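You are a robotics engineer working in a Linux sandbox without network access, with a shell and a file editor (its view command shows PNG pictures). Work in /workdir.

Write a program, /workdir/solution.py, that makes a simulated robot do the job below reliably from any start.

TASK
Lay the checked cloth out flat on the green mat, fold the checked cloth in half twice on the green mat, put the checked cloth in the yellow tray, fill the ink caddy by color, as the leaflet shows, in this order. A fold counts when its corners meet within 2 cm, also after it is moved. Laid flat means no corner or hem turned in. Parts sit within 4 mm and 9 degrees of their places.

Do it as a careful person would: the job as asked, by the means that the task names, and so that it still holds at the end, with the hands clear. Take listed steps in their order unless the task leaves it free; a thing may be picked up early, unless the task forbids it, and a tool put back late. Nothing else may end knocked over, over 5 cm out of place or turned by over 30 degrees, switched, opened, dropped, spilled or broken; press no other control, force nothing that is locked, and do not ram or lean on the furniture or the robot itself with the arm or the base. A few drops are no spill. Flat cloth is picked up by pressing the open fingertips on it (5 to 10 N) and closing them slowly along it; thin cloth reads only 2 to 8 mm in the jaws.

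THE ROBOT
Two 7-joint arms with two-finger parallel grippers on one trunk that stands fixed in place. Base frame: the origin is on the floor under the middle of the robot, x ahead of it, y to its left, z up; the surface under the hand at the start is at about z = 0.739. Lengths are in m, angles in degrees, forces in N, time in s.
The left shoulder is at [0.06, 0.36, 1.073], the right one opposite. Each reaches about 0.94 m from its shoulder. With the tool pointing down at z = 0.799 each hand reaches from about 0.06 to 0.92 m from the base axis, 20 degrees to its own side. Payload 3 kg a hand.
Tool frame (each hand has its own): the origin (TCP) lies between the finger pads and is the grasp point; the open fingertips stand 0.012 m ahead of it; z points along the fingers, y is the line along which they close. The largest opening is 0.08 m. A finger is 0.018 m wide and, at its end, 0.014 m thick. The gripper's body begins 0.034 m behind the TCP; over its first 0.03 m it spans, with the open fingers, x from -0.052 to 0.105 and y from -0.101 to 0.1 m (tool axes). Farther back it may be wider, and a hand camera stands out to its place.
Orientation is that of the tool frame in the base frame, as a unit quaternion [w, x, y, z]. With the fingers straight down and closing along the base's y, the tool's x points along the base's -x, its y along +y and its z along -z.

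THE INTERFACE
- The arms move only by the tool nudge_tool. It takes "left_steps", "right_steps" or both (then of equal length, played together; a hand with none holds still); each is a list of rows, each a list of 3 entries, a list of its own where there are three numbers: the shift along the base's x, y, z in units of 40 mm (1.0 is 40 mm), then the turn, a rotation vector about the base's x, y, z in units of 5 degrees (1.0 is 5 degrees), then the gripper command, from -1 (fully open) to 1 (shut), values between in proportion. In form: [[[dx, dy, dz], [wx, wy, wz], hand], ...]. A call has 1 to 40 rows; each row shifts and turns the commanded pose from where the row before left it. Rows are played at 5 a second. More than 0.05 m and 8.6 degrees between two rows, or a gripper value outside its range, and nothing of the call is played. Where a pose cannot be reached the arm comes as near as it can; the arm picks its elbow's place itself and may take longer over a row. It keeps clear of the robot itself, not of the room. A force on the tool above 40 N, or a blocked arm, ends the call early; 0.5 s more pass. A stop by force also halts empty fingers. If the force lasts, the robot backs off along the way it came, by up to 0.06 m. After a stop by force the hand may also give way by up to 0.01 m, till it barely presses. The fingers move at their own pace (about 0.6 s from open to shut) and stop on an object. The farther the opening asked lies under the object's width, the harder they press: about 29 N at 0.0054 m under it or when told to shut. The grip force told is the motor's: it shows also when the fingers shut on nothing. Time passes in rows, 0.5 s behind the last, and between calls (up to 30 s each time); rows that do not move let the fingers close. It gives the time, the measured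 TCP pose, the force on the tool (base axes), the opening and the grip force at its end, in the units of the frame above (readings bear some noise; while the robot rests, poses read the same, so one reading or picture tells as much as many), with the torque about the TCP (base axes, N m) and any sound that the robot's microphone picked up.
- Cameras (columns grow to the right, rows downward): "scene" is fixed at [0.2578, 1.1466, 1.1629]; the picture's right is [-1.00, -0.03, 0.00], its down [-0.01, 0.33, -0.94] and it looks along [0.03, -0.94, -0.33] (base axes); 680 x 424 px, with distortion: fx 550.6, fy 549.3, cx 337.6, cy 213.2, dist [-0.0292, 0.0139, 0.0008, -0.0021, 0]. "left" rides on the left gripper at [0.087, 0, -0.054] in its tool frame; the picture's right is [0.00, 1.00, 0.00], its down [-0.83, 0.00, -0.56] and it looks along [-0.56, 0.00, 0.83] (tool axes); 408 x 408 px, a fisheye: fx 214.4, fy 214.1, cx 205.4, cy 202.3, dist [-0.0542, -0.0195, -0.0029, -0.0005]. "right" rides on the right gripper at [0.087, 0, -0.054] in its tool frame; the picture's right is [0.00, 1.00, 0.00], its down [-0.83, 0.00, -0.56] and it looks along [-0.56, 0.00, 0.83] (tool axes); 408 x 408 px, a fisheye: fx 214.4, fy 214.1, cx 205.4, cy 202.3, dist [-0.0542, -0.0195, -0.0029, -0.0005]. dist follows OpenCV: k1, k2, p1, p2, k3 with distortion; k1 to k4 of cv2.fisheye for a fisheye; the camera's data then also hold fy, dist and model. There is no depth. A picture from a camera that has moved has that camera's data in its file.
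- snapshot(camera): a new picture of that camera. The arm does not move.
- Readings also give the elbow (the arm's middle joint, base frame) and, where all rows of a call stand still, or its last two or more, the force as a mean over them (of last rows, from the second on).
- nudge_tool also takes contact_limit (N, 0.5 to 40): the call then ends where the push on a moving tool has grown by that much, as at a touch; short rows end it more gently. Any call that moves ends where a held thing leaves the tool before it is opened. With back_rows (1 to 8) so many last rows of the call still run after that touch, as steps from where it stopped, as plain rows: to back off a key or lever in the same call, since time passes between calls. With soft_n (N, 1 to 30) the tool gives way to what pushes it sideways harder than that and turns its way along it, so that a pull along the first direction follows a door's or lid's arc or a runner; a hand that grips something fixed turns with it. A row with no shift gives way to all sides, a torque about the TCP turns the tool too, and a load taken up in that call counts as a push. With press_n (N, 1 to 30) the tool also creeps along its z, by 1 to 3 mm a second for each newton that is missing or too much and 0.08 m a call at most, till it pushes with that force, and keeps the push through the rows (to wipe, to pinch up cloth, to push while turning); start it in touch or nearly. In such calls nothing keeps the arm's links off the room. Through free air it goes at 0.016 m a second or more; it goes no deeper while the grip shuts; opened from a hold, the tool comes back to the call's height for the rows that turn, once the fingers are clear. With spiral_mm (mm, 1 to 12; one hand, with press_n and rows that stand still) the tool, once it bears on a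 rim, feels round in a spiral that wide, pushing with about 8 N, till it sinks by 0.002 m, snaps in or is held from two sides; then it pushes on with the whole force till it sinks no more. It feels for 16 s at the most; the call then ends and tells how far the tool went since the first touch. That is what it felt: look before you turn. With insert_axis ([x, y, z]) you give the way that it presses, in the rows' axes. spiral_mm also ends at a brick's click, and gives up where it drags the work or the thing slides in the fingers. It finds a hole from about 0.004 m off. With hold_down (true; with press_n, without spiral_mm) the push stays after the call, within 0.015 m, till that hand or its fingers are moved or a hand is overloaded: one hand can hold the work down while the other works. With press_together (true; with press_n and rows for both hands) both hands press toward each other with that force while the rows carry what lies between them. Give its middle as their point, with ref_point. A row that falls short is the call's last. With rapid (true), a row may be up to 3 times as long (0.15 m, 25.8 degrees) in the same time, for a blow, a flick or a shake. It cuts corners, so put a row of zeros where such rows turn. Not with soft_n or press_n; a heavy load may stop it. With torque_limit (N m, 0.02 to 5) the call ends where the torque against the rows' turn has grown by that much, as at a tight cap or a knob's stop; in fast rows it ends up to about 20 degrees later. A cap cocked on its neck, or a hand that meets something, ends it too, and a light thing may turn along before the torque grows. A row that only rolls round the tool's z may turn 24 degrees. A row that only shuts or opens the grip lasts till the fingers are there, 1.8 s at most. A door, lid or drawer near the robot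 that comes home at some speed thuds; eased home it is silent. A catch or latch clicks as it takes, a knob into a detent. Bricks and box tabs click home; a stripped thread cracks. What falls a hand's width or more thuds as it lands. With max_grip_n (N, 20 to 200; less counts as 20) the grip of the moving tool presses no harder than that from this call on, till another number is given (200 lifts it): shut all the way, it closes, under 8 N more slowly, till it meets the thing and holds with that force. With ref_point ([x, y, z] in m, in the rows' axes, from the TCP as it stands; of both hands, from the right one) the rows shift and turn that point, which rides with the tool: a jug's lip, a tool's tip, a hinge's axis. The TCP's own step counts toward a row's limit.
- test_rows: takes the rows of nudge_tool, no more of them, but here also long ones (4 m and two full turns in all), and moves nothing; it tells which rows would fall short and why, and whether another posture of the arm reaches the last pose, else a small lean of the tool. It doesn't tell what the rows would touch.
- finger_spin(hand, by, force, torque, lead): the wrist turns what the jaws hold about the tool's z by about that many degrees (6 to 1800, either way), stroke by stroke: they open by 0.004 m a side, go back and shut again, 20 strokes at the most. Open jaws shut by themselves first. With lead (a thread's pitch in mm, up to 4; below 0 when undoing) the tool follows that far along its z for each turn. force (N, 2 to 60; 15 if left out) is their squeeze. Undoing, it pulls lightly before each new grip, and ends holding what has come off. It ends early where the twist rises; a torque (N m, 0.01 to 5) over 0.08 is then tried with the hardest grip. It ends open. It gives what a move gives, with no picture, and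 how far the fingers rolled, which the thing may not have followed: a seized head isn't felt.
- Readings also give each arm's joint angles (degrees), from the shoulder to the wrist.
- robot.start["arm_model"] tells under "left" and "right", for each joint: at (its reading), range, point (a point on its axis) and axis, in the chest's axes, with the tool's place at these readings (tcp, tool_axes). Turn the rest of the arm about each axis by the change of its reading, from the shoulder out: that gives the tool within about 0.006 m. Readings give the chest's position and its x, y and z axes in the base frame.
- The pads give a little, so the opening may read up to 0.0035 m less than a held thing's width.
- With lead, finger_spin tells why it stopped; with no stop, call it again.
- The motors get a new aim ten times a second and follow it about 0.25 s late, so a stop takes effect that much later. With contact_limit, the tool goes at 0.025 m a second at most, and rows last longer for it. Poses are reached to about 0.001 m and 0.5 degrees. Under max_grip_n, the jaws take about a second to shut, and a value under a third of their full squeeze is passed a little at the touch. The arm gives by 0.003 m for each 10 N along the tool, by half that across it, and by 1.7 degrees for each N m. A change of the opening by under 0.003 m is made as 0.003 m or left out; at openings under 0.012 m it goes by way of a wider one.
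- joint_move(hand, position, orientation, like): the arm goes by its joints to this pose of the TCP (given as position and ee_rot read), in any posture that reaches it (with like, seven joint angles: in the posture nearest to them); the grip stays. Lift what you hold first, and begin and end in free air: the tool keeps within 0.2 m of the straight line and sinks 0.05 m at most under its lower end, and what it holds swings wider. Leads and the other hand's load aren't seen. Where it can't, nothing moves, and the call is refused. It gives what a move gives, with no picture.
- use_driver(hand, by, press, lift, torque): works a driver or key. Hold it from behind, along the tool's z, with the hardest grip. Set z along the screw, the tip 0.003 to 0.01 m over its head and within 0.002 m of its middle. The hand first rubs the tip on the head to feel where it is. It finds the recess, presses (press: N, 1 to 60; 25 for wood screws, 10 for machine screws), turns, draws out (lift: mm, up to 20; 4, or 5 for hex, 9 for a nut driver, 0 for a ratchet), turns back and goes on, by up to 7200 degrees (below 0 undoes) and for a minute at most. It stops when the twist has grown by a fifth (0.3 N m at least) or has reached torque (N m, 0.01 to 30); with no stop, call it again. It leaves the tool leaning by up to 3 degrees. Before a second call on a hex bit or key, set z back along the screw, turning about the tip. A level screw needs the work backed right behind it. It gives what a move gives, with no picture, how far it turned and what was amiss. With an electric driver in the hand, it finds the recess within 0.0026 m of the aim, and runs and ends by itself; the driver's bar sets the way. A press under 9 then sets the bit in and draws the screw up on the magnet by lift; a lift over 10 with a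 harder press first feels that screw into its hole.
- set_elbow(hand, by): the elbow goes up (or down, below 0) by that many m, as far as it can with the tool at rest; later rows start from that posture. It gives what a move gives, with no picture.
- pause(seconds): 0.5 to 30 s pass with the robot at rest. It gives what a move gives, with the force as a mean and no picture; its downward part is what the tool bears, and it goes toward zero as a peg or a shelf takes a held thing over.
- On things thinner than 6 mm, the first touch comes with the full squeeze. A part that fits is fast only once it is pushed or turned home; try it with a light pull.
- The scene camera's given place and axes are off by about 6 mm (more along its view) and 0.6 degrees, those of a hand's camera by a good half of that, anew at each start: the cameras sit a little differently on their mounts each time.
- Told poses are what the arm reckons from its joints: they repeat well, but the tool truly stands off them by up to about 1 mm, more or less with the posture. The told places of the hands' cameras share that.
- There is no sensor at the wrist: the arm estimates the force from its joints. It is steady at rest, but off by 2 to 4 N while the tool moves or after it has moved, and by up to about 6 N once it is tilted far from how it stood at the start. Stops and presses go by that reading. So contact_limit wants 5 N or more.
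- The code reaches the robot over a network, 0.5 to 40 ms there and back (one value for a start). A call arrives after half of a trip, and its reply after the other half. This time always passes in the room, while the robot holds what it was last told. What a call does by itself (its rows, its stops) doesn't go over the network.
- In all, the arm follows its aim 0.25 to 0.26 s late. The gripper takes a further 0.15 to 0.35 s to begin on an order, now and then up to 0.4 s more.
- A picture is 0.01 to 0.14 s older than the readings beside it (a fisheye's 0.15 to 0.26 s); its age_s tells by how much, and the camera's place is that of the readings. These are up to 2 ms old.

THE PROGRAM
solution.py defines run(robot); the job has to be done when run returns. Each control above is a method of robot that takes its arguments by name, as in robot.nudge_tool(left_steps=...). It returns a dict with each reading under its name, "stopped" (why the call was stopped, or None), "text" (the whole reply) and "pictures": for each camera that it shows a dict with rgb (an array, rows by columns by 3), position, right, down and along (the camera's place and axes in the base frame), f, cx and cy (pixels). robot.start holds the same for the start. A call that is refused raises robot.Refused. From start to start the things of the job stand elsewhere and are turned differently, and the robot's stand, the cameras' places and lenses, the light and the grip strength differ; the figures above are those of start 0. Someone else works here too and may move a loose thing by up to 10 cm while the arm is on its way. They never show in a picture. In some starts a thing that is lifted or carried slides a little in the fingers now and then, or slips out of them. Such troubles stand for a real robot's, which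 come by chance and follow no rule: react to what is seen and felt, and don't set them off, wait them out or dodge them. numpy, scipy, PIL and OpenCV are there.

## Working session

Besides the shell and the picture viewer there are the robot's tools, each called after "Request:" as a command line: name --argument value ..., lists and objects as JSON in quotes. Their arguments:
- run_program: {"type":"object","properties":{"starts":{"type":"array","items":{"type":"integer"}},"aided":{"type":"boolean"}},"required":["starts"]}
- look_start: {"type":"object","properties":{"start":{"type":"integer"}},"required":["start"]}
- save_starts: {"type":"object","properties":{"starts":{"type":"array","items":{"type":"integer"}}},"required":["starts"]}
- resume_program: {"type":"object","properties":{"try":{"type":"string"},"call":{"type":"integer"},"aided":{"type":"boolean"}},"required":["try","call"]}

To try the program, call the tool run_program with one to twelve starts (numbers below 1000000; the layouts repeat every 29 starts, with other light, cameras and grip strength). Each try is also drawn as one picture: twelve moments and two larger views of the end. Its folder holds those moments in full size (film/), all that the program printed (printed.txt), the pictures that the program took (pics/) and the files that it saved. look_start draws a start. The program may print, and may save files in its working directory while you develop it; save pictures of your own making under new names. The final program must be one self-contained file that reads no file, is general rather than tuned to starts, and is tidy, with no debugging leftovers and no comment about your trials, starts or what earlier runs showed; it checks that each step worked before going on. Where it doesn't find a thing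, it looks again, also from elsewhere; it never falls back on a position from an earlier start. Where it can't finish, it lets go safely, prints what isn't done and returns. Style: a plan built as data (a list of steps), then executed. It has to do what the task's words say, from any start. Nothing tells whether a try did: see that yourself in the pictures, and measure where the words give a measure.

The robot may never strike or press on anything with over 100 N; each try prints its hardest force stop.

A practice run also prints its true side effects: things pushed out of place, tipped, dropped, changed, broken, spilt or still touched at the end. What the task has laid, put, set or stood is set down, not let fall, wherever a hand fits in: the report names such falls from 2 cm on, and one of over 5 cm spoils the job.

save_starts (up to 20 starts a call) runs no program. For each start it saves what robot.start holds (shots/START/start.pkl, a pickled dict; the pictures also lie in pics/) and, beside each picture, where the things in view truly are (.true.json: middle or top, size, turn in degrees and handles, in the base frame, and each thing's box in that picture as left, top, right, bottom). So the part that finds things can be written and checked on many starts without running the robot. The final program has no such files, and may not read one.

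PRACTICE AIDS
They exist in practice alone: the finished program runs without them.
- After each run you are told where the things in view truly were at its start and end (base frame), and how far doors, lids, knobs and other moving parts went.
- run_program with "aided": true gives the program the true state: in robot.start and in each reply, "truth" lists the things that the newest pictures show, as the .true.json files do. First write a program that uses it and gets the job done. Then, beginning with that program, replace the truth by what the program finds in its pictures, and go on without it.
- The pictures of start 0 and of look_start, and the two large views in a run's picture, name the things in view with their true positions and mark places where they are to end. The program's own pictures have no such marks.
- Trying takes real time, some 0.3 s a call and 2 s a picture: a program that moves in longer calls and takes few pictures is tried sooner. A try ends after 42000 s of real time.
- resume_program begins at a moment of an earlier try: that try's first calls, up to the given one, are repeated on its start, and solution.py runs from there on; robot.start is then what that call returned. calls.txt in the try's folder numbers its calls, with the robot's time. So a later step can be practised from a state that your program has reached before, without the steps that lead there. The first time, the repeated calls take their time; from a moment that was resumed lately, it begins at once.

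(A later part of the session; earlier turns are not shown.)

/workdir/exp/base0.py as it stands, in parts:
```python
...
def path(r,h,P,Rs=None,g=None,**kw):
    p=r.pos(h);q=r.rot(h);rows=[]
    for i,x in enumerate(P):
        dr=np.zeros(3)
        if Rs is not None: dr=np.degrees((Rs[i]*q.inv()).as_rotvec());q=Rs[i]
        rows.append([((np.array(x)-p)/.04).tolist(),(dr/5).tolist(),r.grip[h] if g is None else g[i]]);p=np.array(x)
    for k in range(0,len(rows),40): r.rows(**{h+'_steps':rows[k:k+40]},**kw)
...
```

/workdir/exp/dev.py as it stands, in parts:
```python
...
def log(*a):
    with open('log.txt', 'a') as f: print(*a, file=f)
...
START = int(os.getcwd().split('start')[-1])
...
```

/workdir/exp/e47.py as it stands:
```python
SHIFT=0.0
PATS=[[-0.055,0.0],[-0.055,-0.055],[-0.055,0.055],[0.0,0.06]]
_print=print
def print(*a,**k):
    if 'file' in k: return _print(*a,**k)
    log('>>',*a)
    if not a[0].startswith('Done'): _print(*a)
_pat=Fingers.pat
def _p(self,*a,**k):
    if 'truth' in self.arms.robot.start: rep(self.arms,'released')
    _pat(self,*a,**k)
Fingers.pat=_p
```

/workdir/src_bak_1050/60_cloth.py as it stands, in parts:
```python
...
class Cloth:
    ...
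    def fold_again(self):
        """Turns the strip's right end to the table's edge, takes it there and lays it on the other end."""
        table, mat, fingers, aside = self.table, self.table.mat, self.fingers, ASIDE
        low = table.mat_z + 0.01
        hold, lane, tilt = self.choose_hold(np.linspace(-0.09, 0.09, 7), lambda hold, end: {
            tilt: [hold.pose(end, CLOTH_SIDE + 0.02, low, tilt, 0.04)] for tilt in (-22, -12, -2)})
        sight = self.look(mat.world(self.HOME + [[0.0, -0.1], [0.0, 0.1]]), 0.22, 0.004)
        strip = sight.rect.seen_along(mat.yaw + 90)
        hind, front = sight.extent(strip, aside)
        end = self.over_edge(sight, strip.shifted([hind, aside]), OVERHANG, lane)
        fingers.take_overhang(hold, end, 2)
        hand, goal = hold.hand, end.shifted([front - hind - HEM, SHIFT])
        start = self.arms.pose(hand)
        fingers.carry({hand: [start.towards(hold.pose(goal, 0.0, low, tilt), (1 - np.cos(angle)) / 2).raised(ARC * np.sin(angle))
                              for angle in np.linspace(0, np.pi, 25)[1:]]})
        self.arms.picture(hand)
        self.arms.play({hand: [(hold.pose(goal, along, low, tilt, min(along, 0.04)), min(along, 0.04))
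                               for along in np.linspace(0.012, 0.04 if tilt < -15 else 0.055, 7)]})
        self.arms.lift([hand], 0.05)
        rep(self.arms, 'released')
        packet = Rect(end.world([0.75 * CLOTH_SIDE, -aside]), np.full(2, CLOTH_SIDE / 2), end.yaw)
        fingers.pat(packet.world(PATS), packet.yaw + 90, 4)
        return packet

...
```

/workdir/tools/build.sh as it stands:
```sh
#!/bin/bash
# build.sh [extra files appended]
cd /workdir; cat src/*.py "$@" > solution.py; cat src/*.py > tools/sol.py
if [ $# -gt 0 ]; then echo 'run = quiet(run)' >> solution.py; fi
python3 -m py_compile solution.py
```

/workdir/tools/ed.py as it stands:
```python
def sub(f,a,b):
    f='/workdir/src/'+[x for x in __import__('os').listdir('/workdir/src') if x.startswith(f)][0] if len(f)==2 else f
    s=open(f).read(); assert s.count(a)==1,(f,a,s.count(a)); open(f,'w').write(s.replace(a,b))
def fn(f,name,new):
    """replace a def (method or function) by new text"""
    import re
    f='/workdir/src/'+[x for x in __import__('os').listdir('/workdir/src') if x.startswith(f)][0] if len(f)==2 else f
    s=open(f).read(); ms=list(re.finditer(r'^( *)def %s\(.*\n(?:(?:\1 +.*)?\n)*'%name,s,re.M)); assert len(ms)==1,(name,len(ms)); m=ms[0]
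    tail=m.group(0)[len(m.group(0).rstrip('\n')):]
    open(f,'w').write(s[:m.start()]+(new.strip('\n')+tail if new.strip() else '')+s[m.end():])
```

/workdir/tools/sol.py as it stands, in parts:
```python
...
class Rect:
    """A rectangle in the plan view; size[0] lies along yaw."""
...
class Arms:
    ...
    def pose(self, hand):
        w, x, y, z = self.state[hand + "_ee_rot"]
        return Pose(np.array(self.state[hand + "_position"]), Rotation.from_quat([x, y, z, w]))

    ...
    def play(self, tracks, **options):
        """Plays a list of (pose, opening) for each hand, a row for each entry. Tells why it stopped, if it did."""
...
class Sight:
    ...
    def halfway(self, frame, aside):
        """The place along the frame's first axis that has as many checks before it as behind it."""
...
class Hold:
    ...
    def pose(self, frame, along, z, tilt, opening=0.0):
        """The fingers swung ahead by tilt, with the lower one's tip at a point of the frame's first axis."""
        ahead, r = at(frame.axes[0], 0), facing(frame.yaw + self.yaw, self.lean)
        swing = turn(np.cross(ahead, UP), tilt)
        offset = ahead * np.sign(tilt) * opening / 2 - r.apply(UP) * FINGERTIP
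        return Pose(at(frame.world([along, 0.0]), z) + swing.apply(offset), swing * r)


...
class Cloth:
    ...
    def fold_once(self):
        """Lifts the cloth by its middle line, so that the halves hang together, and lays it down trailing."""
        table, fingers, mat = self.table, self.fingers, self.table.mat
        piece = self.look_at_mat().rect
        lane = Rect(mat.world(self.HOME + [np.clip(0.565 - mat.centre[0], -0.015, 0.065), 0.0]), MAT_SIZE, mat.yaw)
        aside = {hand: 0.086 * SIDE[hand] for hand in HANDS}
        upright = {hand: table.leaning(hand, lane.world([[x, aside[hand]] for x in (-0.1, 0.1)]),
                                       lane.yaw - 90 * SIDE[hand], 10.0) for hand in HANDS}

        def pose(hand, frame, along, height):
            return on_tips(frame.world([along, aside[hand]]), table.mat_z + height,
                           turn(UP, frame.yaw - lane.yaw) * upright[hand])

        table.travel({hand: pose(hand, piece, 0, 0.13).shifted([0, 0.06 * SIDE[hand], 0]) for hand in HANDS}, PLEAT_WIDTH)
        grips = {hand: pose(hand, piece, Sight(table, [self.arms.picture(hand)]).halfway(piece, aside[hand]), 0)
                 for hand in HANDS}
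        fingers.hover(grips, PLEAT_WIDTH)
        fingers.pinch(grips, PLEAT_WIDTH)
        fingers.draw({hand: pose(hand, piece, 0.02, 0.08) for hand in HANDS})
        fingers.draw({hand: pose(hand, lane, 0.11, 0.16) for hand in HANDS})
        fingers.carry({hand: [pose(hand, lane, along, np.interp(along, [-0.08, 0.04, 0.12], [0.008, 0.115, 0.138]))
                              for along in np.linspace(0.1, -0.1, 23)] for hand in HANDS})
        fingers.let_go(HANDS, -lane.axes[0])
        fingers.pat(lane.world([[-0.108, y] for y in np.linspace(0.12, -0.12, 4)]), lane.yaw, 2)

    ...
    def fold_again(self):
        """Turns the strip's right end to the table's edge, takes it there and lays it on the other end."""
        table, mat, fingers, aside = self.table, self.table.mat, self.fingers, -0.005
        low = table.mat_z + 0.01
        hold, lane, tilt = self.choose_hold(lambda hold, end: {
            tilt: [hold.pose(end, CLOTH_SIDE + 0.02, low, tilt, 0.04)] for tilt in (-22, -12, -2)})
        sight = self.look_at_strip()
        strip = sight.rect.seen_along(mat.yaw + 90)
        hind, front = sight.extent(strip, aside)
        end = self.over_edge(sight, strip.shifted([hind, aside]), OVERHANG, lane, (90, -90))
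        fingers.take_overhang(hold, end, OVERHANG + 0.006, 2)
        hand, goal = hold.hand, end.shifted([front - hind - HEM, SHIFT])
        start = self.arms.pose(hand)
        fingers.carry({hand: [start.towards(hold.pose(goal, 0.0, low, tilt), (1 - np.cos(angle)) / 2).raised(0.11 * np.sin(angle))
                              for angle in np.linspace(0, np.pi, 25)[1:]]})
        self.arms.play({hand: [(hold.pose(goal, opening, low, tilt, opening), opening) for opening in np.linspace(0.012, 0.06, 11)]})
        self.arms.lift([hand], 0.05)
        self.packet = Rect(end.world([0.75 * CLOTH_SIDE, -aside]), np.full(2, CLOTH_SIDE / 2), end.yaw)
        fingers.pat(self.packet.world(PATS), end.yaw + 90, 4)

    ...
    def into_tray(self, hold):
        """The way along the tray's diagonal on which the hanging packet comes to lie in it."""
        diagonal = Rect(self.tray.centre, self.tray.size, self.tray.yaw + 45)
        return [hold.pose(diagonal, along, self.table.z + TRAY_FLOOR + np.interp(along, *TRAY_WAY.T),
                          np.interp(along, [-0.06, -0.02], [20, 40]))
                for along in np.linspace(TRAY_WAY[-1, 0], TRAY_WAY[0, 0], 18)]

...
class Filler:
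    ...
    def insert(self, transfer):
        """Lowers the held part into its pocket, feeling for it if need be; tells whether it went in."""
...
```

```bash
cd /workdir && cp -r src src_bak_1200 && python3 - <<'E'
import sys; sys.path.insert(0,'tools')
from ed import *
sub('60','.halfway(piece, aside[hand]), 0)','.halfway(piece, aside[hand]) + BIAS[hand], 0)')
sub('60','self.fingers, -0.005','self.fingers, ASIDE')
sub('60','''        self.arms.play({hand: [(hold.pose(goal, opening, low, tilt, opening), opening) for opening in np.linspace(0.012, 0.06, 11)]})''','''        HOOK(self.arms, "held2")
        self.arms.play({hand: [(hold.pose(goal, opening, low, tilt, opening), opening) for opening in np.linspace(0.012, 0.06, 11).repeat(SLOW)]})''')
sub('60','''        diagonal = Rect(self.tray.centre, self.tray.size, self.tray.yaw + 45)
        arms.play(''','''        HOOK(arms, "held3")
        diagonal = Rect(self.tray.centre, self.tray.size, self.tray.yaw + 45)
        arms.play(''')
E
cat > exp/e52.py <<'E'
V={1:(4,0,-5,1),3:(4,4,-5,1),8:(0,4,-5,1),10:(4,0,-5,2),13:(4,4,-5,2),21:(0,4,-5,2),0:(4,0,-25,1),7:(4,4,-25,1),12:(0,4,-25,1),17:(4,0,-25,2),24:(4,4,-25,2),2:(0,4,-25,2)}[START]
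log('V',V)
BIAS={'left':V[0]/1000,'right':V[1]/1000};ASIDE=V[2]/1000;SLOW=V[3]
HOOK=rep
_mp=make_plan
make_plan=lambda r:_mp(r)[:5]
E
tools/build.sh exp/dev.py exp/devc.py exp/e47.py exp/e52.py; grep -n "sight\|sides" runs/093_start1/log.txt | head -20
```

```text
3:   sight [12] at [-77,330] size [218,295] yaw 0.5 area 0.72 gaps [4,3,5,2]
4:67 c42 #13 slide sides [297, 302, 302, 302] top 4 1.0
5:   sight [14, 15] at [-51,20] size [270,300] yaw 2.4 area 0.90 gaps [9,10,2,2]
6:87 c56 #16 slide 11.5 11.8 sides [302, 302, 303, 300] top 4 1.0
7:   sight [17, 18] at [3,29] size [301,300] yaw -0.8 area 1.01 gaps [4,6,1,2]
9:   sight [19, 20] at [4,29] size [301,300] yaw -1.1 area 1.01 gaps [5,6,1,3]
10:   sight [21] at [3,45] size [299,265] yaw -0.6 area 0.81 gaps [4,6,54,60]
11:   sight [22] at [3,18] size [300,275] yaw -1.8 area 0.82 gaps [50,56,1,6]
12:122 c78 #23 pinch 2.1 2.1 sides [259, 303, 267, 300] top 26 0.9
16:   sight [27, 28] at [25,29] size [151,297] yaw 1.1 area 0.50 gaps [1,5,2,3]
19:   sight [29, 30] at [24,29] size [151,298] yaw 1.1 area 0.50 gaps [1,5,2,2]
21:   sight [32] at [-57,-25] size [257,151] yaw 0.1 area 0.43 gaps [4,2,5,2]
27:   sight [37] at [6,-18] size [151,146] yaw -2.6 area 0.24 gaps [7,7,3,4]
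30:   sight [40] at [6,-18] size [152,147] yaw -2.5 area 0.25 gaps [8,7,3,5]
32:   sight [42] at [-125,-88] size [149,146] yaw 44.2 area 0.23 gaps [1,44,7,9]
36:   sight [46] at [155,331] size [127,140] yaw -14.1 area 0.20 gaps [4,15,6,15]
39:   sight [50] at [157,330] size [131,139] yaw -15.8 area 0.20 gaps [3,18,5,12]
```

```bash
cd /workdir && sed -i "s|BIAS={'left':V\[0\]/1000,'right':V\[1\]/1000}|BIAS={'left':-V[0]/1000,'right':-V[1]/1000}|" exp/e52.py && tools/build.sh exp/dev.py exp/devc.py exp/e47.py exp/e52.py
```

```text
(no output)
```

Request:
run_program --starts '[1,3,8,10,13,21,0,7,12,17,24,2]' --aided true

```text
start 1: the program ran to its end; ended at 759 s after 518 calls; force stops 0; side effects: none; picture: runs/100_start1/film.png
truly, at the start (base frame, m): checked cloth middle [0.368, 0.483, 0.728], its own corners [[0.255, 0.632, 0.669], [0.271, 0.331, 0.674], [0.52, 0.344, 0.736], [0.498, 0.645, 0.734]], 88% lying open; green mat top [0.493, 0.154, 0.735], turned -87.0 degrees; yellow tray top [0.636, 0.489, 0.737], turned -98.0 degrees; pink ink cube middle [0.346, -0.169, 0.744], turned 147.0 degrees; pink dauber middle [0.404, -0.158, 0.759], turned 121.0 degrees; pink ink refill middle [0.467, -0.12, 0.763], turned -83.0 degrees; yellow ink cube middle [0.329, -0.251, 0.744], turned -7.0 degrees; yellow dauber middle [0.39, -0.102, 0.759], turned -155.0 degrees; yellow ink refill middle [0.459, -0.168, 0.763], turned -171.0 degrees; blue ink cube middle [0.455, -0.219, 0.744], turned 49.0 degrees; blue dauber middle [0.397, -0.262, 0.759], turned -72.0 degrees; blue ink refill middle [0.464, -0.279, 0.763], turned -136.0 degrees; yellow tray middle [0.636, 0.489, 0.747], turned -98.0 degrees; oak ink caddy middle [0.605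, -0.166, 0.744], turned -87.0 degrees; folded blue baby t-shirt middle [0.462, 0.747, 0.762]
truly, at the end (base frame, m): checked cloth middle [0.581, 0.167, 0.74], its own corners [[0.657, 0.188, 0.736], [0.492, 0.042, 0.741], [0.496, 0.032, 0.738], [0.659, 0.183, 0.738]], 37% lying open; green mat top [0.493, 0.154, 0.735], turned -87.0 degrees; yellow tray top [0.636, 0.489, 0.737], turned -98.0 degrees; pink ink cube middle [0.346, -0.169, 0.744], turned 147.0 degrees; pink dauber middle [0.404, -0.158, 0.759], turned 121.0 degrees; pink ink refill middle [0.467, -0.12, 0.763], turned -83.0 degrees; yellow ink cube middle [0.329, -0.251, 0.744], turned -7.0 degrees; yellow dauber middle [0.39, -0.102, 0.759], turned -155.0 degrees; yellow ink refill middle [0.459, -0.168, 0.763], turned -171.0 degrees; blue ink cube middle [0.455, -0.219, 0.744], turned 49.0 degrees; blue dauber middle [0.397, -0.262, 0.759], turned -72.0 degrees; blue ink refill middle [0.464, -0.279, 0.763], turned -136.0 degrees; ink caddy leaflet middle [0.83, 0.009, 0.866], turned -85.0 degrees; yellow tray middle [0.636, 0.489, 0.747], turned -98.0 degrees; oak ink caddy middle [0.605, -0.166, 0.744], turned -87.0 degrees
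Not done: lay the cloth out flat on the mat
Not done: fold the cloth in half
Not done: fold the cloth in half again
Not done: put the cloth in the tray

start 3: the program ran to its end; ended at 332 s after 204 calls; force stops 0; side effects: none; picture: runs/100_start3/film.png
truly, at the start (base frame, m): checked cloth middle [0.618, 0.273, 0.731], its own corners [[0.529, 0.449, 0.682], [0.5, 0.151, 0.663], [0.731, 0.099, 0.741], [0.784, 0.397, 0.738]], 86% lying open; green mat top [0.689, -0.094, 0.739], turned -97.0 degrees; yellow tray top [0.88, 0.222, 0.741], turned -109.0 degrees; pink ink cube middle [0.485, -0.4, 0.747], turned -158.0 degrees; pink dauber middle [0.611, -0.484, 0.763], turned 113.0 degrees; pink ink refill middle [0.617, -0.405, 0.767], turned 163.0 degrees; yellow ink cube middle [0.472, -0.463, 0.747], turned 125.0 degrees; yellow dauber middle [0.621, -0.361, 0.763], turned 176.0 degrees; yellow ink refill middle [0.545, -0.464, 0.767], turned 87.0 degrees; blue ink cube middle [0.533, -0.348, 0.747], turned -96.0 degrees; blue dauber middle [0.569, -0.409, 0.763], turned -173.0 degrees; blue ink refill middle [0.641, -0.309, 0.767], turned 3.0 degrees; yellow tray middle [0.88, 0.222, 0.751], turned -109.0 degrees; oak ink caddy middle [0.749, -0.428, 0.748], turned -97.0 degrees
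truly, at the end (base frame, m): checked cloth middle [0.876, 0.233, 0.748], its own corners [[0.791, 0.192, 0.742], [0.79, 0.184, 0.749], [0.792, 0.175, 0.746], [0.797, 0.189, 0.743]], 26% lying open; green mat top [0.689, -0.094, 0.739], turned -97.0 degrees; yellow tray top [0.88, 0.222, 0.741], turned -109.0 degrees; pink ink cube middle [0.485, -0.4, 0.747], turned -158.0 degrees; pink dauber middle [0.611, -0.484, 0.763], turned 113.0 degrees; pink ink refill middle [0.617, -0.405, 0.767], turned 163.0 degrees; yellow ink cube middle [0.472, -0.463, 0.747], turned 125.0 degrees; yellow dauber middle [0.621, -0.361, 0.763], turned 176.0 degrees; yellow ink refill middle [0.545, -0.464, 0.767], turned 87.0 degrees; blue ink cube middle [0.533, -0.348, 0.747], turned -96.0 degrees; blue dauber middle [0.569, -0.409, 0.763], turned -173.0 degrees; blue ink refill middle [0.641, -0.309, 0.767], turned 3.0 degrees; yellow tray middle [0.88, 0.222, 0.751], turned -109.0 degrees; folded blue baby t-shirt middle [0.753, 0.497, 0.766]; folded blue baby t-shirt middle [0.747, 0.491, 0.746]

start 8: the program ran to its end; ended at 369 s after 263 calls; force stops 0; side effects: none; picture: runs/100_start8/film.png
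truly, at the start (base frame, m): checked cloth middle [0.363, 0.378, 0.737], its own corners [[0.259, 0.538, 0.681], [0.272, 0.236, 0.667], [0.502, 0.226, 0.747], [0.503, 0.529, 0.745]], 84% lying open; green mat top [0.494, 0.043, 0.746], turned -88.0 degrees; yellow tray top [0.642, 0.406, 0.748], turned -98.0 degrees; pink ink cube middle [0.347, -0.26, 0.755], turned -90.0 degrees; pink dauber middle [0.471, -0.352, 0.77], turned -20.0 degrees; pink ink refill middle [0.468, -0.221, 0.774], turned -158.0 degrees; yellow ink cube middle [0.337, -0.377, 0.755], turned -72.0 degrees; yellow dauber middle [0.403, -0.217, 0.77], turned -149.0 degrees; yellow ink refill middle [0.386, -0.36, 0.774], turned -98.0 degrees; blue ink cube middle [0.346, -0.193, 0.755], turned -11.0 degrees; blue dauber middle [0.47, -0.271, 0.77], turned -74.0 degrees; blue ink refill middle [0.56, -0.392, 0.774], turned -82.0 degrees; oak ink caddy middle [0.603, -0.278, 0.755], turned -88.0 degrees; ink caddy leaflet middle [0.85, -0.051, 0.877], turned -99.0 degrees; yellow tray middle [0.642, 0.406, 0.758], turned -98.0 degrees
truly, at the end (base frame, m): checked cloth middle [0.641, 0.418, 0.756], its own corners [[0.563, 0.353, 0.749], [0.562, 0.358, 0.755], [0.573, 0.343, 0.754], [0.567, 0.363, 0.751]], 28% lying open; green mat top [0.494, 0.043, 0.746], turned -88.0 degrees; yellow tray top [0.642, 0.406, 0.748], turned -98.0 degrees; pink ink cube middle [0.347, -0.26, 0.755], turned -90.0 degrees; pink dauber middle [0.471, -0.352, 0.77], turned -20.0 degrees; pink ink refill middle [0.468, -0.221, 0.774], turned -158.0 degrees; yellow ink cube middle [0.337, -0.377, 0.755], turned -72.0 degrees; yellow dauber middle [0.403, -0.217, 0.77], turned -149.0 degrees; yellow ink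 refill middle [0.386, -0.36, 0.774], turned -98.0 degrees; blue ink cube middle [0.346, -0.193, 0.755], turned -11.0 degrees; blue dauber middle [0.47, -0.271, 0.77], turned -74.0 degrees; blue ink refill middle [0.56, -0.392, 0.774], turned -82.0 degrees; yellow tray middle [0.642, 0.406, 0.758], turned -98.0 degrees; folded blue baby t-shirt middle [0.467, 0.636, 0.773]; folded blue baby t-shirt middle [0.462, 0.63, 0.754]; oak ink caddy middle [0.603, -0.278, 0.755], turned -88.0 degrees
Trouble: a hand cannot reach its goal
Trouble: a hand cannot reach its goal
Trouble: a hand cannot reach its goal
Trouble: a hand cannot reach its goal
Trouble: a hand cannot reach its goal
Trouble: a hand cannot reach its goal
Trouble: a hand cannot reach its goal
Trouble: a hand cannot reach its goal
Trouble: a hand cannot reach its goal
Trouble: a hand cannot reach its goal
Trouble: a hand cannot reach its goal
Trouble: a hand cannot reach its goal
Trouble: a hand cannot reach its goal
Trouble: a hand cannot reach its goal
Trouble: a hand cannot reach its goal
Trouble: a hand cannot reach its goal
Trouble: a hand cannot reach its goal
Trouble: a hand cannot reach its goal
Trouble: a hand cannot reach its goal
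Trouble: a hand cannot reach its goal
Trouble: a hand cannot reach its goal
Trouble: a hand cannot reach its goal
Trouble: a hand cannot reach its goal
Trouble: a hand cannot reach its goal
Trouble: a hand cannot reach its goal
Trouble: a hand cannot reach its goal
Trouble: a hand cannot reach its goal
Not done: lay the cloth out flat on the mat
Not done: fold the cloth in half
Not done: fold the cloth in half again
Not done: put the cloth in the tray

start 10: the program ran to its end; ended at 323 s after 192 calls; force stops 0; side effects: none; picture: runs/100_start10/film.png
truly, at the start (base frame, m): checked cloth middle [0.359, 0.494, 0.74], its own corners [[0.254, 0.656, 0.688], [0.271, 0.356, 0.664], [0.497, 0.34, 0.751], [0.5, 0.643, 0.749]], 84% lying open; green mat top [0.503, 0.151, 0.75], turned -86.0 degrees; yellow tray top [0.648, 0.495, 0.752], turned -95.0 degrees; pink ink cube middle [0.348, -0.173, 0.758], turned 76.0 degrees; pink dauber middle [0.486, -0.238, 0.774], turned -99.0 degrees; pink ink refill middle [0.493, -0.184, 0.778], turned -78.0 degrees; yellow ink cube middle [0.368, -0.25, 0.758], turned -133.0 degrees; yellow dauber middle [0.421, -0.089, 0.774], turned 131.0 degrees; yellow ink refill middle [0.409, -0.186, 0.778], turned -143.0 degrees; blue ink cube middle [0.36, -0.088, 0.758], turned -47.0 degrees; blue dauber middle [0.486, -0.133, 0.774], turned -53.0 degrees; blue ink refill middle [0.404, -0.142, 0.778], turned -93.0 degrees; oak ink caddy middle [0.623, -0.166, 0.759], turned -86.0 degrees; ink caddy leaflet middle [0.842, 0.033, 0.881], turned -80.0 degrees; yellow tray middle [0.648, 0.495, 0.762], turned -95.0 degrees
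truly, at the end (base frame, m): checked cloth middle [0.653, 0.497, 0.758], its own corners [[0.576, 0.428, 0.753], [0.577, 0.437, 0.761], [0.582, 0.433, 0.76], [0.586, 0.43, 0.755]], 27% lying open; green mat top [0.503, 0.151, 0.75], turned -86.0 degrees; yellow tray top [0.648, 0.495, 0.752], turned -95.0 degrees; pink ink cube middle [0.348, -0.173, 0.758], turned 76.0 degrees; pink dauber middle [0.486, -0.238, 0.774], turned -99.0 degrees; pink ink refill middle [0.493, -0.184, 0.778], turned -78.0 degrees; yellow ink cube middle [0.368, -0.25, 0.758], turned -133.0 degrees; yellow dauber middle [0.421, -0.089, 0.774], turned 131.0 degrees; yellow ink refill middle [0.409, -0.186, 0.778], turned -143.0 degrees; blue ink cube middle [0.36, -0.088, 0.758], turned -47.0 degrees; blue dauber middle [0.486, -0.133, 0.774], turned -53.0 degrees; blue ink refill middle [0.404, -0.142, 0.778], turned -93.0 degrees; yellow tray middle [0.648, 0.495, 0.762], turned -95.0 degrees; folded blue baby t-shirt middle [0.456, 0.744, 0.777]; folded blue baby t-shirt middle [0.451, 0.737, 0.757]; oak ink caddy middle [0.623, -0.166, 0.759], turned -86.0 degrees

start 13: the program ran to its end; ended at 369 s after 224 calls; force stops 0; side effects: none; picture: runs/100_start13/film.png
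truly, at the start (base frame, m): checked cloth middle [0.529, 0.363, 0.742], its own corners [[0.438, 0.513, 0.67], [0.405, 0.214, 0.702], [0.671, 0.213, 0.748], [0.668, 0.512, 0.758]], 88% lying open; green mat top [0.602, 0.009, 0.749], turned -96.0 degrees; yellow tray top [0.83, 0.32, 0.751], turned -108.0 degrees; pink ink cube middle [0.415, -0.305, 0.758], turned -96.0 degrees; pink dauber middle [0.543, -0.331, 0.773], turned 84.0 degrees; pink ink refill middle [0.441, -0.215, 0.777], turned 162.0 degrees; yellow ink cube middle [0.399, -0.374, 0.758], turned -85.0 degrees; yellow dauber middle [0.48, -0.275, 0.773], turned -88.0 degrees; yellow ink refill middle [0.526, -0.389, 0.777], turned -98.0 degrees; blue ink cube middle [0.549, -0.235, 0.758], turned -131.0 degrees; blue dauber middle [0.466, -0.35, 0.773], turned 99.0 degrees; blue ink refill middle [0.542, -0.285, 0.777], turned -94.0 degrees; oak ink caddy middle [0.664, -0.325, 0.758], turned -96.0 degrees; ink caddy leaflet middle [0.946, -0.108, 0.88], turned -110.0 degrees; yellow tray middle [0.83, 0.32, 0.761], turned -108.0 degrees; folded blue baby t-shirt middle [0.663, 0.6, 0.776]
truly, at the end (base frame, m): checked cloth middle [0.831, 0.326, 0.759], its own corners [[0.743, 0.289, 0.752], [0.742, 0.286, 0.759], [0.748, 0.27, 0.755], [0.752, 0.287, 0.754]], 25% lying open; green mat top [0.602, 0.009, 0.749], turned -96.0 degrees; yellow tray top [0.83, 0.32, 0.751], turned -108.0 degrees; pink ink cube middle [0.415, -0.305, 0.758], turned -96.0 degrees; pink dauber middle [0.543, -0.331, 0.773], turned 84.0 degrees; pink ink refill middle [0.441, -0.215, 0.777], turned 162.0 degrees; yellow ink cube middle [0.399, -0.374, 0.758], turned -85.0 degrees; yellow dauber middle [0.48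, -0.275, 0.773], turned -88.0 degrees; yellow ink refill middle [0.526, -0.389, 0.777], turned -98.0 degrees; blue ink cube middle [0.549, -0.235, 0.758], turned -131.0 degrees; blue dauber middle [0.466, -0.35, 0.773], turned 99.0 degrees; blue ink refill middle [0.542, -0.285, 0.777], turned -94.0 degrees; yellow tray middle [0.83, 0.32, 0.761], turned -108.0 degrees; folded blue baby t-shirt middle [0.663, 0.6, 0.776]; folded blue baby t-shirt middle [0.657, 0.595, 0.757]; oak ink caddy middle [0.664, -0.325, 0.758], turned -96.0 degrees
Trouble: the cloth slipped from the fingers

start 21: the program ran to its end; ended at 335 s after 202 calls; force stops 0; side effects: none; picture: runs/100_start21/film.png
truly, at the start (base frame, m): checked cloth middle [0.543, 0.29, 0.733], its own corners [[0.421, 0.447, 0.688], [0.453, 0.148, 0.663], [0.688, 0.141, 0.741], [0.682, 0.444, 0.739]], 86% lying open; green mat top [0.689, -0.038, 0.74], turned -84.0 degrees; yellow tray top [0.803, 0.347, 0.742], turned -79.0 degrees; pink ink cube middle [0.617, -0.372, 0.749], turned 69.0 degrees; pink dauber middle [0.617, -0.454, 0.764], turned -104.0 degrees; pink ink refill middle [0.689, -0.276, 0.768], turned 115.0 degrees; yellow ink cube middle [0.558, -0.44, 0.749], turned 121.0 degrees; yellow dauber middle [0.616, -0.315, 0.764], turned -88.0 degrees; yellow ink refill middle [0.688, -0.375, 0.768], turned -133.0 degrees; blue ink cube middle [0.547, -0.345, 0.749], turned 36.0 degrees; blue dauber middle [0.618, -0.265, 0.764], turned 33.0 degrees; blue ink refill middle [0.699, -0.437, 0.768], turned -38.0 degrees; oak ink caddy middle [0.817, -0.351, 0.749], turned -84.0 degrees
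truly, at the end (base frame, m): checked cloth middle [0.803, 0.35, 0.748], its own corners [[0.749, 0.267, 0.743], [0.742, 0.274, 0.75], [0.753, 0.263, 0.749], [0.753, 0.272, 0.745]], 27% lying open; green mat top [0.689, -0.038, 0.74], turned -84.0 degrees; yellow tray top [0.803, 0.347, 0.742], turned -79.0 degrees; pink ink cube middle [0.617, -0.372, 0.749], turned 69.0 degrees; pink dauber middle [0.617, -0.454, 0.764], turned -104.0 degrees; pink ink refill middle [0.689, -0.276, 0.768], turned 115.0 degrees; yellow ink cube middle [0.558, -0.44, 0.749], turned 121.0 degrees; yellow dauber middle [0.616, -0.315, 0.764], turned -88.0 degrees; yellow ink refill middle [0.688, -0.375, 0.768], turned -133.0 degrees; blue ink cube middle [0.547, -0.345, 0.749], turned 36.0 degrees; blue dauber middle [0.618, -0.265, 0.764], turned 33.0 degrees; blue ink refill middle [0.699, -0.437, 0.768], turned -38.0 degrees; yellow tray middle [0.803, 0.347, 0.752], turned -79.0 degrees; folded blue baby t-shirt middle [0.625, 0.554, 0.767]; folded blue baby t-shirt middle [0.62, 0.547, 0.748]

start 0: the program ran to its end; ended at 345 s after 208 calls; force stops 0; side effects: none; picture: runs/100_start0/film.png
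truly, at the start (base frame, m): checked cloth middle [0.328, 0.424, 0.734], its own corners [[0.221, 0.569, 0.667], [0.217, 0.268, 0.691], [0.48, 0.283, 0.742], [0.459, 0.585, 0.74]], 89% lying open; green mat top [0.433, 0.11, 0.741], turned -91.0 degrees; yellow tray top [0.581, 0.479, 0.743], turned -79.0 degrees; pink ink cube middle [0.265, -0.217, 0.75], turned -97.0 degrees; pink dauber middle [0.362, -0.264, 0.765], turned -29.0 degrees; pink ink refill middle [0.402, -0.15, 0.769], turned -87.0 degrees; yellow ink cube middle [0.3, -0.275, 0.75], turned 171.0 degrees; yellow dauber middle [0.316, -0.115, 0.765], turned -15.0 degrees; yellow ink refill middle [0.414, -0.245, 0.769], turned -78.0 degrees; blue ink cube middle [0.259, -0.155, 0.75], turned 32.0 degrees; blue dauber middle [0.318, -0.182, 0.765], turned -92.0 degrees; blue ink refill middle [0.356, -0.317, 0.769], turned -41.0 degrees; ink caddy leaflet middle [0.772, -0.036, 0.872], turned -104.0 degrees; oak ink caddy middle [0.526, -0.216, 0.75], turned -91.0 degrees; yellow tray middle [0.581, 0.479, 0.753], turned -79.0 degrees
truly, at the end (base frame, m): checked cloth middle [0.579, 0.474, 0.749], its own corners [[0.53, 0.394, 0.744], [0.522, 0.393, 0.755], [0.528, 0.394, 0.753], [0.537, 0.391, 0.75]], 27% lying open; green mat top [0.433, 0.11, 0.741], turned -91.0 degrees; yellow tray top [0.581, 0.479, 0.743], turned -79.0 degrees; pink ink cube middle [0.265, -0.217, 0.75], turned -97.0 degrees; pink dauber middle [0.362, -0.264, 0.765], turned -29.0 degrees; pink ink refill middle [0.402, -0.15, 0.769], turned -87.0 degrees; yellow ink cube middle [0.3, -0.275, 0.75], turned 171.0 degrees; yellow dauber middle [0.316, -0.115, 0.765], turned -15.0 degrees; yellow ink refill middle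 [0.414, -0.245, 0.769], turned -78.0 degrees; blue ink cube middle [0.259, -0.155, 0.75], turned 32.0 degrees; blue dauber middle [0.318, -0.182, 0.765], turned -92.0 degrees; blue ink refill middle [0.356, -0.317, 0.769], turned -41.0 degrees; yellow tray middle [0.581, 0.479, 0.753], turned -79.0 degrees; folded blue baby t-shirt middle [0.438, 0.704, 0.768]; folded blue baby t-shirt middle [0.432, 0.698, 0.749]; oak ink caddy middle [0.526, -0.216, 0.75], turned -91.0 degrees

start 7: the program ran to its end; ended at 339 s after 207 calls; force stops 0; side effects: none; picture: runs/100_start7/film.png
truly, at the start (base frame, m): checked cloth middle [0.627, 0.322, 0.735], its own corners [[0.534, 0.498, 0.689], [0.515, 0.198, 0.665], [0.743, 0.151, 0.744], [0.79, 0.45, 0.742]], 86% lying open; green mat top [0.715, -0.021, 0.743], turned -94.0 degrees; yellow tray top [0.883, 0.296, 0.745], turned -95.0 degrees; pink ink cube middle [0.62, -0.446, 0.752], turned -3.0 degrees; pink dauber middle [0.556, -0.293, 0.767], turned -155.0 degrees; pink ink refill middle [0.558, -0.361, 0.771], turned -154.0 degrees; yellow ink cube middle [0.538, -0.417, 0.752], turned -50.0 degrees; yellow dauber middle [0.646, -0.24, 0.767], turned 27.0 degrees; yellow ink refill middle [0.625, -0.372, 0.771], turned -96.0 degrees; blue ink cube middle [0.67, -0.396, 0.752], turned -172.0 degrees; blue dauber middle [0.661, -0.32, 0.767], turned 61.0 degrees; blue ink refill middle [0.673, -0.448, 0.771], turned -91.0 degrees; oak ink caddy middle [0.787, -0.352, 0.752], turned -94.0 degrees
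truly, at the end (base frame, m): checked cloth middle [0.883, 0.3, 0.752], its own corners [[0.805, 0.233, 0.746], [0.806, 0.242, 0.755], [0.822, 0.227, 0.755], [0.811, 0.243, 0.748]], 26% lying open; green mat top [0.715, -0.021, 0.743], turned -94.0 degrees; yellow tray top [0.883, 0.296, 0.745], turned -95.0 degrees; pink ink cube middle [0.62, -0.446, 0.752], turned -3.0 degrees; pink dauber middle [0.556, -0.293, 0.767], turned -155.0 degrees; pink ink refill middle [0.558, -0.361, 0.771], turned -154.0 degrees; yellow ink cube middle [0.538, -0.417, 0.752], turned -50.0 degrees; yellow dauber middle [0.646, -0.24, 0.767], turned 27.0 degrees; yellow ink refill middle [0.625, -0.372, 0.771], turned -96.0 degrees; blue ink cube middle [0.67, -0.396, 0.752], turned -172.0 degrees; blue dauber middle [0.661, -0.32, 0.767], turned 61.0 degrees; blue ink refill middle [0.673, -0.448, 0.771], turned -91.0 degrees; yellow tray middle [0.883, 0.296, 0.755], turned -95.0 degrees; folded blue baby t-shirt middle [0.756, 0.572, 0.77]; folded blue baby t-shirt middle [0.75, 0.566, 0.751]

start 12: the program ran to its end; ended at 696 s after 473 calls; force stops 0; side effects: none; picture: runs/100_start12/film.png
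truly, at the start (base frame, m): checked cloth middle [0.441, 0.434, 0.738], its own corners [[0.344, 0.607, 0.689], [0.335, 0.307, 0.666], [0.561, 0.266, 0.747], [0.599, 0.566, 0.745]], 85% lying open; green mat top [0.54, 0.103, 0.746], turned -93.0 degrees; yellow tray top [0.745, 0.434, 0.748], turned -125.0 degrees; pink ink cube middle [0.365, -0.214, 0.755], turned -98.0 degrees; pink dauber middle [0.48, -0.213, 0.77], turned -18.0 degrees; pink ink refill middle [0.495, -0.146, 0.774], turned 96.0 degrees; yellow ink cube middle [0.341, -0.272, 0.755], turned -107.0 degrees; yellow dauber middle [0.435, -0.129, 0.77], turned -92.0 degrees; yellow ink refill middle [0.409, -0.271, 0.774], turned 94.0 degrees; blue ink cube middle [0.375, -0.139, 0.755], turned 29.0 degrees; blue dauber middle [0.415, -0.318, 0.77], turned 17.0 degrees; blue ink refill middle [0.471, -0.264, 0.774], turned -155.0 degrees; oak ink caddy middle [0.622, -0.226, 0.755], turned -93.0 degrees; ink caddy leaflet middle [0.878, 0.006, 0.877], turned -106.0 degrees; yellow tray middle [0.745, 0.434, 0.758], turned -125.0 degrees; folded blue baby t-shirt middle [0.564, 0.697, 0.773]
truly, at the end (base frame, m): checked cloth middle [0.617, 0.126, 0.749], its own corners [[0.705, 0.27, 0.747], [0.652, -0.003, 0.747], [0.686, -0.023, 0.747], [0.697, 0.271, 0.749]], 50% lying open; green mat top [0.54, 0.103, 0.746], turned -93.0 degrees; yellow tray top [0.745, 0.434, 0.748], turned -125.0 degrees; pink ink cube middle [0.365, -0.214, 0.755], turned -98.0 degrees; pink dauber middle [0.48, -0.213, 0.77], turned -18.0 degrees; pink ink refill middle [0.495, -0.146, 0.774], turned 96.0 degrees; yellow ink cube middle [0.341, -0.272, 0.755], turned -107.0 degrees; yellow dauber middle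 [0.435, -0.129, 0.77], turned -92.0 degrees; yellow ink refill middle [0.409, -0.271, 0.774], turned 94.0 degrees; blue ink cube middle [0.375, -0.139, 0.755], turned 29.0 degrees; blue dauber middle [0.415, -0.318, 0.77], turned 17.0 degrees; blue ink refill middle [0.471, -0.264, 0.774], turned -155.0 degrees; ink caddy leaflet middle [0.878, 0.006, 0.877], turned -106.0 degrees; oak ink caddy middle [0.622, -0.226, 0.755], turned -93.0 degrees; yellow tray middle [0.745, 0.434, 0.758], turned -125.0 degrees
Not done: lay the cloth out flat on the mat
Not done: fold the cloth in half
Not done: fold the cloth in half again
Not done: put the cloth in the tray

start 17: the program ran to its end; ended at 327 s after 203 calls; force stops 0; side effects: none; picture: runs/100_start17/film.png
truly, at the start (base frame, m): checked cloth middle [0.431, 0.513, 0.731], its own corners [[0.336, 0.67, 0.669], [0.327, 0.375, 0.664], [0.568, 0.362, 0.741], [0.575, 0.66, 0.738]], 85% lying open; green mat top [0.549, 0.167, 0.739], turned -89.0 degrees; yellow tray top [0.678, 0.545, 0.741], turned -98.0 degrees; pink ink cube middle [0.389, -0.11, 0.748], turned -92.0 degrees; pink dauber middle [0.464, -0.246, 0.763], turned -101.0 degrees; pink ink refill middle [0.484, -0.053, 0.767], turned 138.0 degrees; yellow ink cube middle [0.397, -0.203, 0.748], turned -113.0 degrees; yellow dauber middle [0.534, -0.082, 0.763], turned 20.0 degrees; yellow ink refill middle [0.521, -0.184, 0.767], turned -3.0 degrees; blue ink cube middle [0.463, -0.174, 0.748], turned 164.0 degrees; blue dauber middle [0.446, -0.112, 0.763], turned 83.0 degrees; blue ink refill middle [0.518, -0.238, 0.767], turned 103.0 degrees; oak ink caddy middle [0.65, -0.157, 0.748], turned -89.0 degrees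; yellow tray middle [0.678, 0.545, 0.751], turned -98.0 degrees; ink caddy leaflet middle [0.881, -0.029, 0.87], turned -95.0 degrees
truly, at the end (base frame, m): checked cloth middle [0.678, 0.551, 0.749], its own corners [[0.598, 0.495, 0.742], [0.601, 0.495, 0.749], [0.602, 0.485, 0.745], [0.605, 0.5, 0.744]], 25% lying open; green mat top [0.549, 0.167, 0.739], turned -89.0 degrees; yellow tray top [0.678, 0.545, 0.741], turned -98.0 degrees; pink ink cube middle [0.389, -0.11, 0.748], turned -92.0 degrees; pink dauber middle [0.464, -0.246, 0.763], turned -101.0 degrees; pink ink refill middle [0.484, -0.053, 0.767], turned 138.0 degrees; yellow ink cube middle [0.397, -0.203, 0.748], turned -113.0 degrees; yellow dauber middle [0.534, -0.082, 0.763], turned 20.0 degrees; yellow ink refill middle [0.521, -0.184, 0.767], turned -3.0 degrees; blue ink cube middle [0.463, -0.174, 0.748], turned 164.0 degrees; blue dauber middle [0.446, -0.112, 0.763], turned 83.0 degrees; blue ink refill middle [0.518, -0.238, 0.767], turned 103.0 degrees; yellow tray middle [0.678, 0.545, 0.751], turned -98.0 degrees; folded blue baby t-shirt middle [0.538, 0.761, 0.766]; folded blue baby t-shirt middle [0.533, 0.755, 0.747]; oak ink caddy middle [0.65, -0.157, 0.748], turned -89.0 degrees

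start 24: the program ran to its end; ended at 325 s after 204 calls; force stops 0; side effects: none; picture: runs/100_start24/film.png
truly, at the start (base frame, m): checked cloth middle [0.474, 0.545, 0.732], its own corners [[0.362, 0.702, 0.679], [0.363, 0.402, 0.676], [0.615, 0.395, 0.736], [0.613, 0.676, 0.775]], 86% lying open; green mat top [0.578, 0.161, 0.737], turned -90.0 degrees; yellow tray top [0.745, 0.515, 0.739], turned -67.0 degrees; pink ink cube middle [0.438, -0.167, 0.745], turned 47.0 degrees; pink dauber middle [0.504, -0.212, 0.761], turned -37.0 degrees; pink ink refill middle [0.557, -0.242, 0.765], turned -138.0 degrees; yellow ink cube middle [0.428, -0.227, 0.745], turned -90.0 degrees; yellow dauber middle [0.471, -0.086, 0.761], turned -54.0 degrees; yellow ink refill middle [0.442, -0.27, 0.765], turned -177.0 degrees; blue ink cube middle [0.412, -0.095, 0.745], turned 92.0 degrees; blue dauber middle [0.528, -0.151, 0.761], turned 28.0 degrees; blue ink refill middle [0.49, -0.262, 0.765], turned 158.0 degrees; oak ink caddy middle [0.673, -0.164, 0.746], turned -90.0 degrees; ink caddy leaflet middle [0.892, -0.029, 0.868], turned -94.0 degrees
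truly, at the end (base frame, m): checked cloth middle [0.737, 0.519, 0.746], its own corners [[0.698, 0.434, 0.74], [0.68, 0.439, 0.746], [0.694, 0.426, 0.743], [0.692, 0.444, 0.742]], 26% lying open; green mat top [0.578, 0.161, 0.737], turned -90.0 degrees; yellow tray top [0.745, 0.515, 0.739], turned -67.0 degrees; pink ink cube middle [0.438, -0.167, 0.745], turned 47.0 degrees; pink dauber middle [0.504, -0.212, 0.761], turned -37.0 degrees; pink ink refill middle [0.557, -0.242, 0.765], turned -138.0 degrees; yellow ink cube middle [0.428, -0.227, 0.745], turned -90.0 degrees; yellow dauber middle [0.471, -0.086, 0.761], turned -54.0 degrees; yellow ink refill middle [0.442, -0.27, 0.765], turned -177.0 degrees; blue ink cube middle [0.412, -0.095, 0.745], turned 92.0 degrees; blue dauber middle [0.528, -0.151, 0.761], turned 28.0 degrees; blue ink refill middle [0.49, -0.262, 0.765], turned 158.0 degrees; yellow tray middle [0.745, 0.515, 0.749], turned -67.0 degrees; folded blue baby t-shirt middle [0.578, 0.756, 0.764]; folded blue baby t-shirt middle [0.573, 0.75, 0.744]; oak ink caddy middle [0.673, -0.164, 0.746], turned -90.0 degrees

start 2: the program ran to its end; ended at 317 s after 191 calls; force stops 0; side effects: none; picture: runs/100_start2/film.png
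truly, at the start (base frame, m): checked cloth middle [0.51, 0.307, 0.736], its own corners [[0.386, 0.465, 0.695], [0.42, 0.168, 0.667], [0.654, 0.159, 0.744], [0.639, 0.458, 0.761]], 86% lying open; green mat top [0.653, 0.005, 0.743], turned -84.0 degrees; yellow tray top [0.749, 0.385, 0.745], turned -82.0 degrees; pink ink cube middle [0.603, -0.45, 0.751], turned 2.0 degrees; pink dauber middle [0.613, -0.398, 0.767], turned -86.0 degrees; pink ink refill middle [0.542, -0.25, 0.771], turned 33.0 degrees; yellow ink cube middle [0.528, -0.401, 0.751], turned -85.0 degrees; yellow dauber middle [0.556, -0.331, 0.767], turned 116.0 degrees; yellow ink refill middle [0.657, -0.344, 0.771], turned 4.0 degrees; blue ink cube middle [0.61, -0.257, 0.751], turned 98.0 degrees; blue dauber middle [0.659, -0.257, 0.767], turned -86.0 degrees; blue ink refill middle [0.683, -0.407, 0.771], turned -60.0 degrees; yellow tray middle [0.749, 0.385, 0.755], turned -82.0 degrees; oak ink caddy middle [0.786, -0.307, 0.752], turned -84.0 degrees
truly, at the end (base frame, m): checked cloth middle [0.742, 0.393, 0.751], its own corners [[0.687, 0.318, 0.746], [0.686, 0.307, 0.751], [0.688, 0.304, 0.75], [0.691, 0.322, 0.747]], 27% lying open; green mat top [0.653, 0.005, 0.743], turned -84.0 degrees; yellow tray top [0.749, 0.385, 0.745], turned -82.0 degrees; pink ink cube middle [0.603, -0.45, 0.751], turned 2.0 degrees; pink dauber middle [0.613, -0.398, 0.767], turned -86.0 degrees; pink ink refill middle [0.542, -0.25, 0.771], turned 33.0 degrees; yellow ink cube middle [0.528, -0.401, 0.751], turned -85.0 degrees; yellow dauber middle [0.556, -0.331, 0.767], turned 116.0 degrees; yellow ink refill middle [0.657, -0.344, 0.771], turned 4.0 degrees; blue ink cube middle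 [0.61, -0.257, 0.751], turned 98.0 degrees; blue dauber middle [0.659, -0.257, 0.767], turned -86.0 degrees; blue ink refill middle [0.683, -0.407, 0.771], turned -60.0 degrees; yellow tray middle [0.749, 0.385, 0.755], turned -82.0 degrees; folded blue baby t-shirt middle [0.584, 0.595, 0.769]; folded blue baby t-shirt middle [0.579, 0.588, 0.75]; ink caddy leaflet middle [0.969, 0.036, 0.873], turned -89.0 degrees
```

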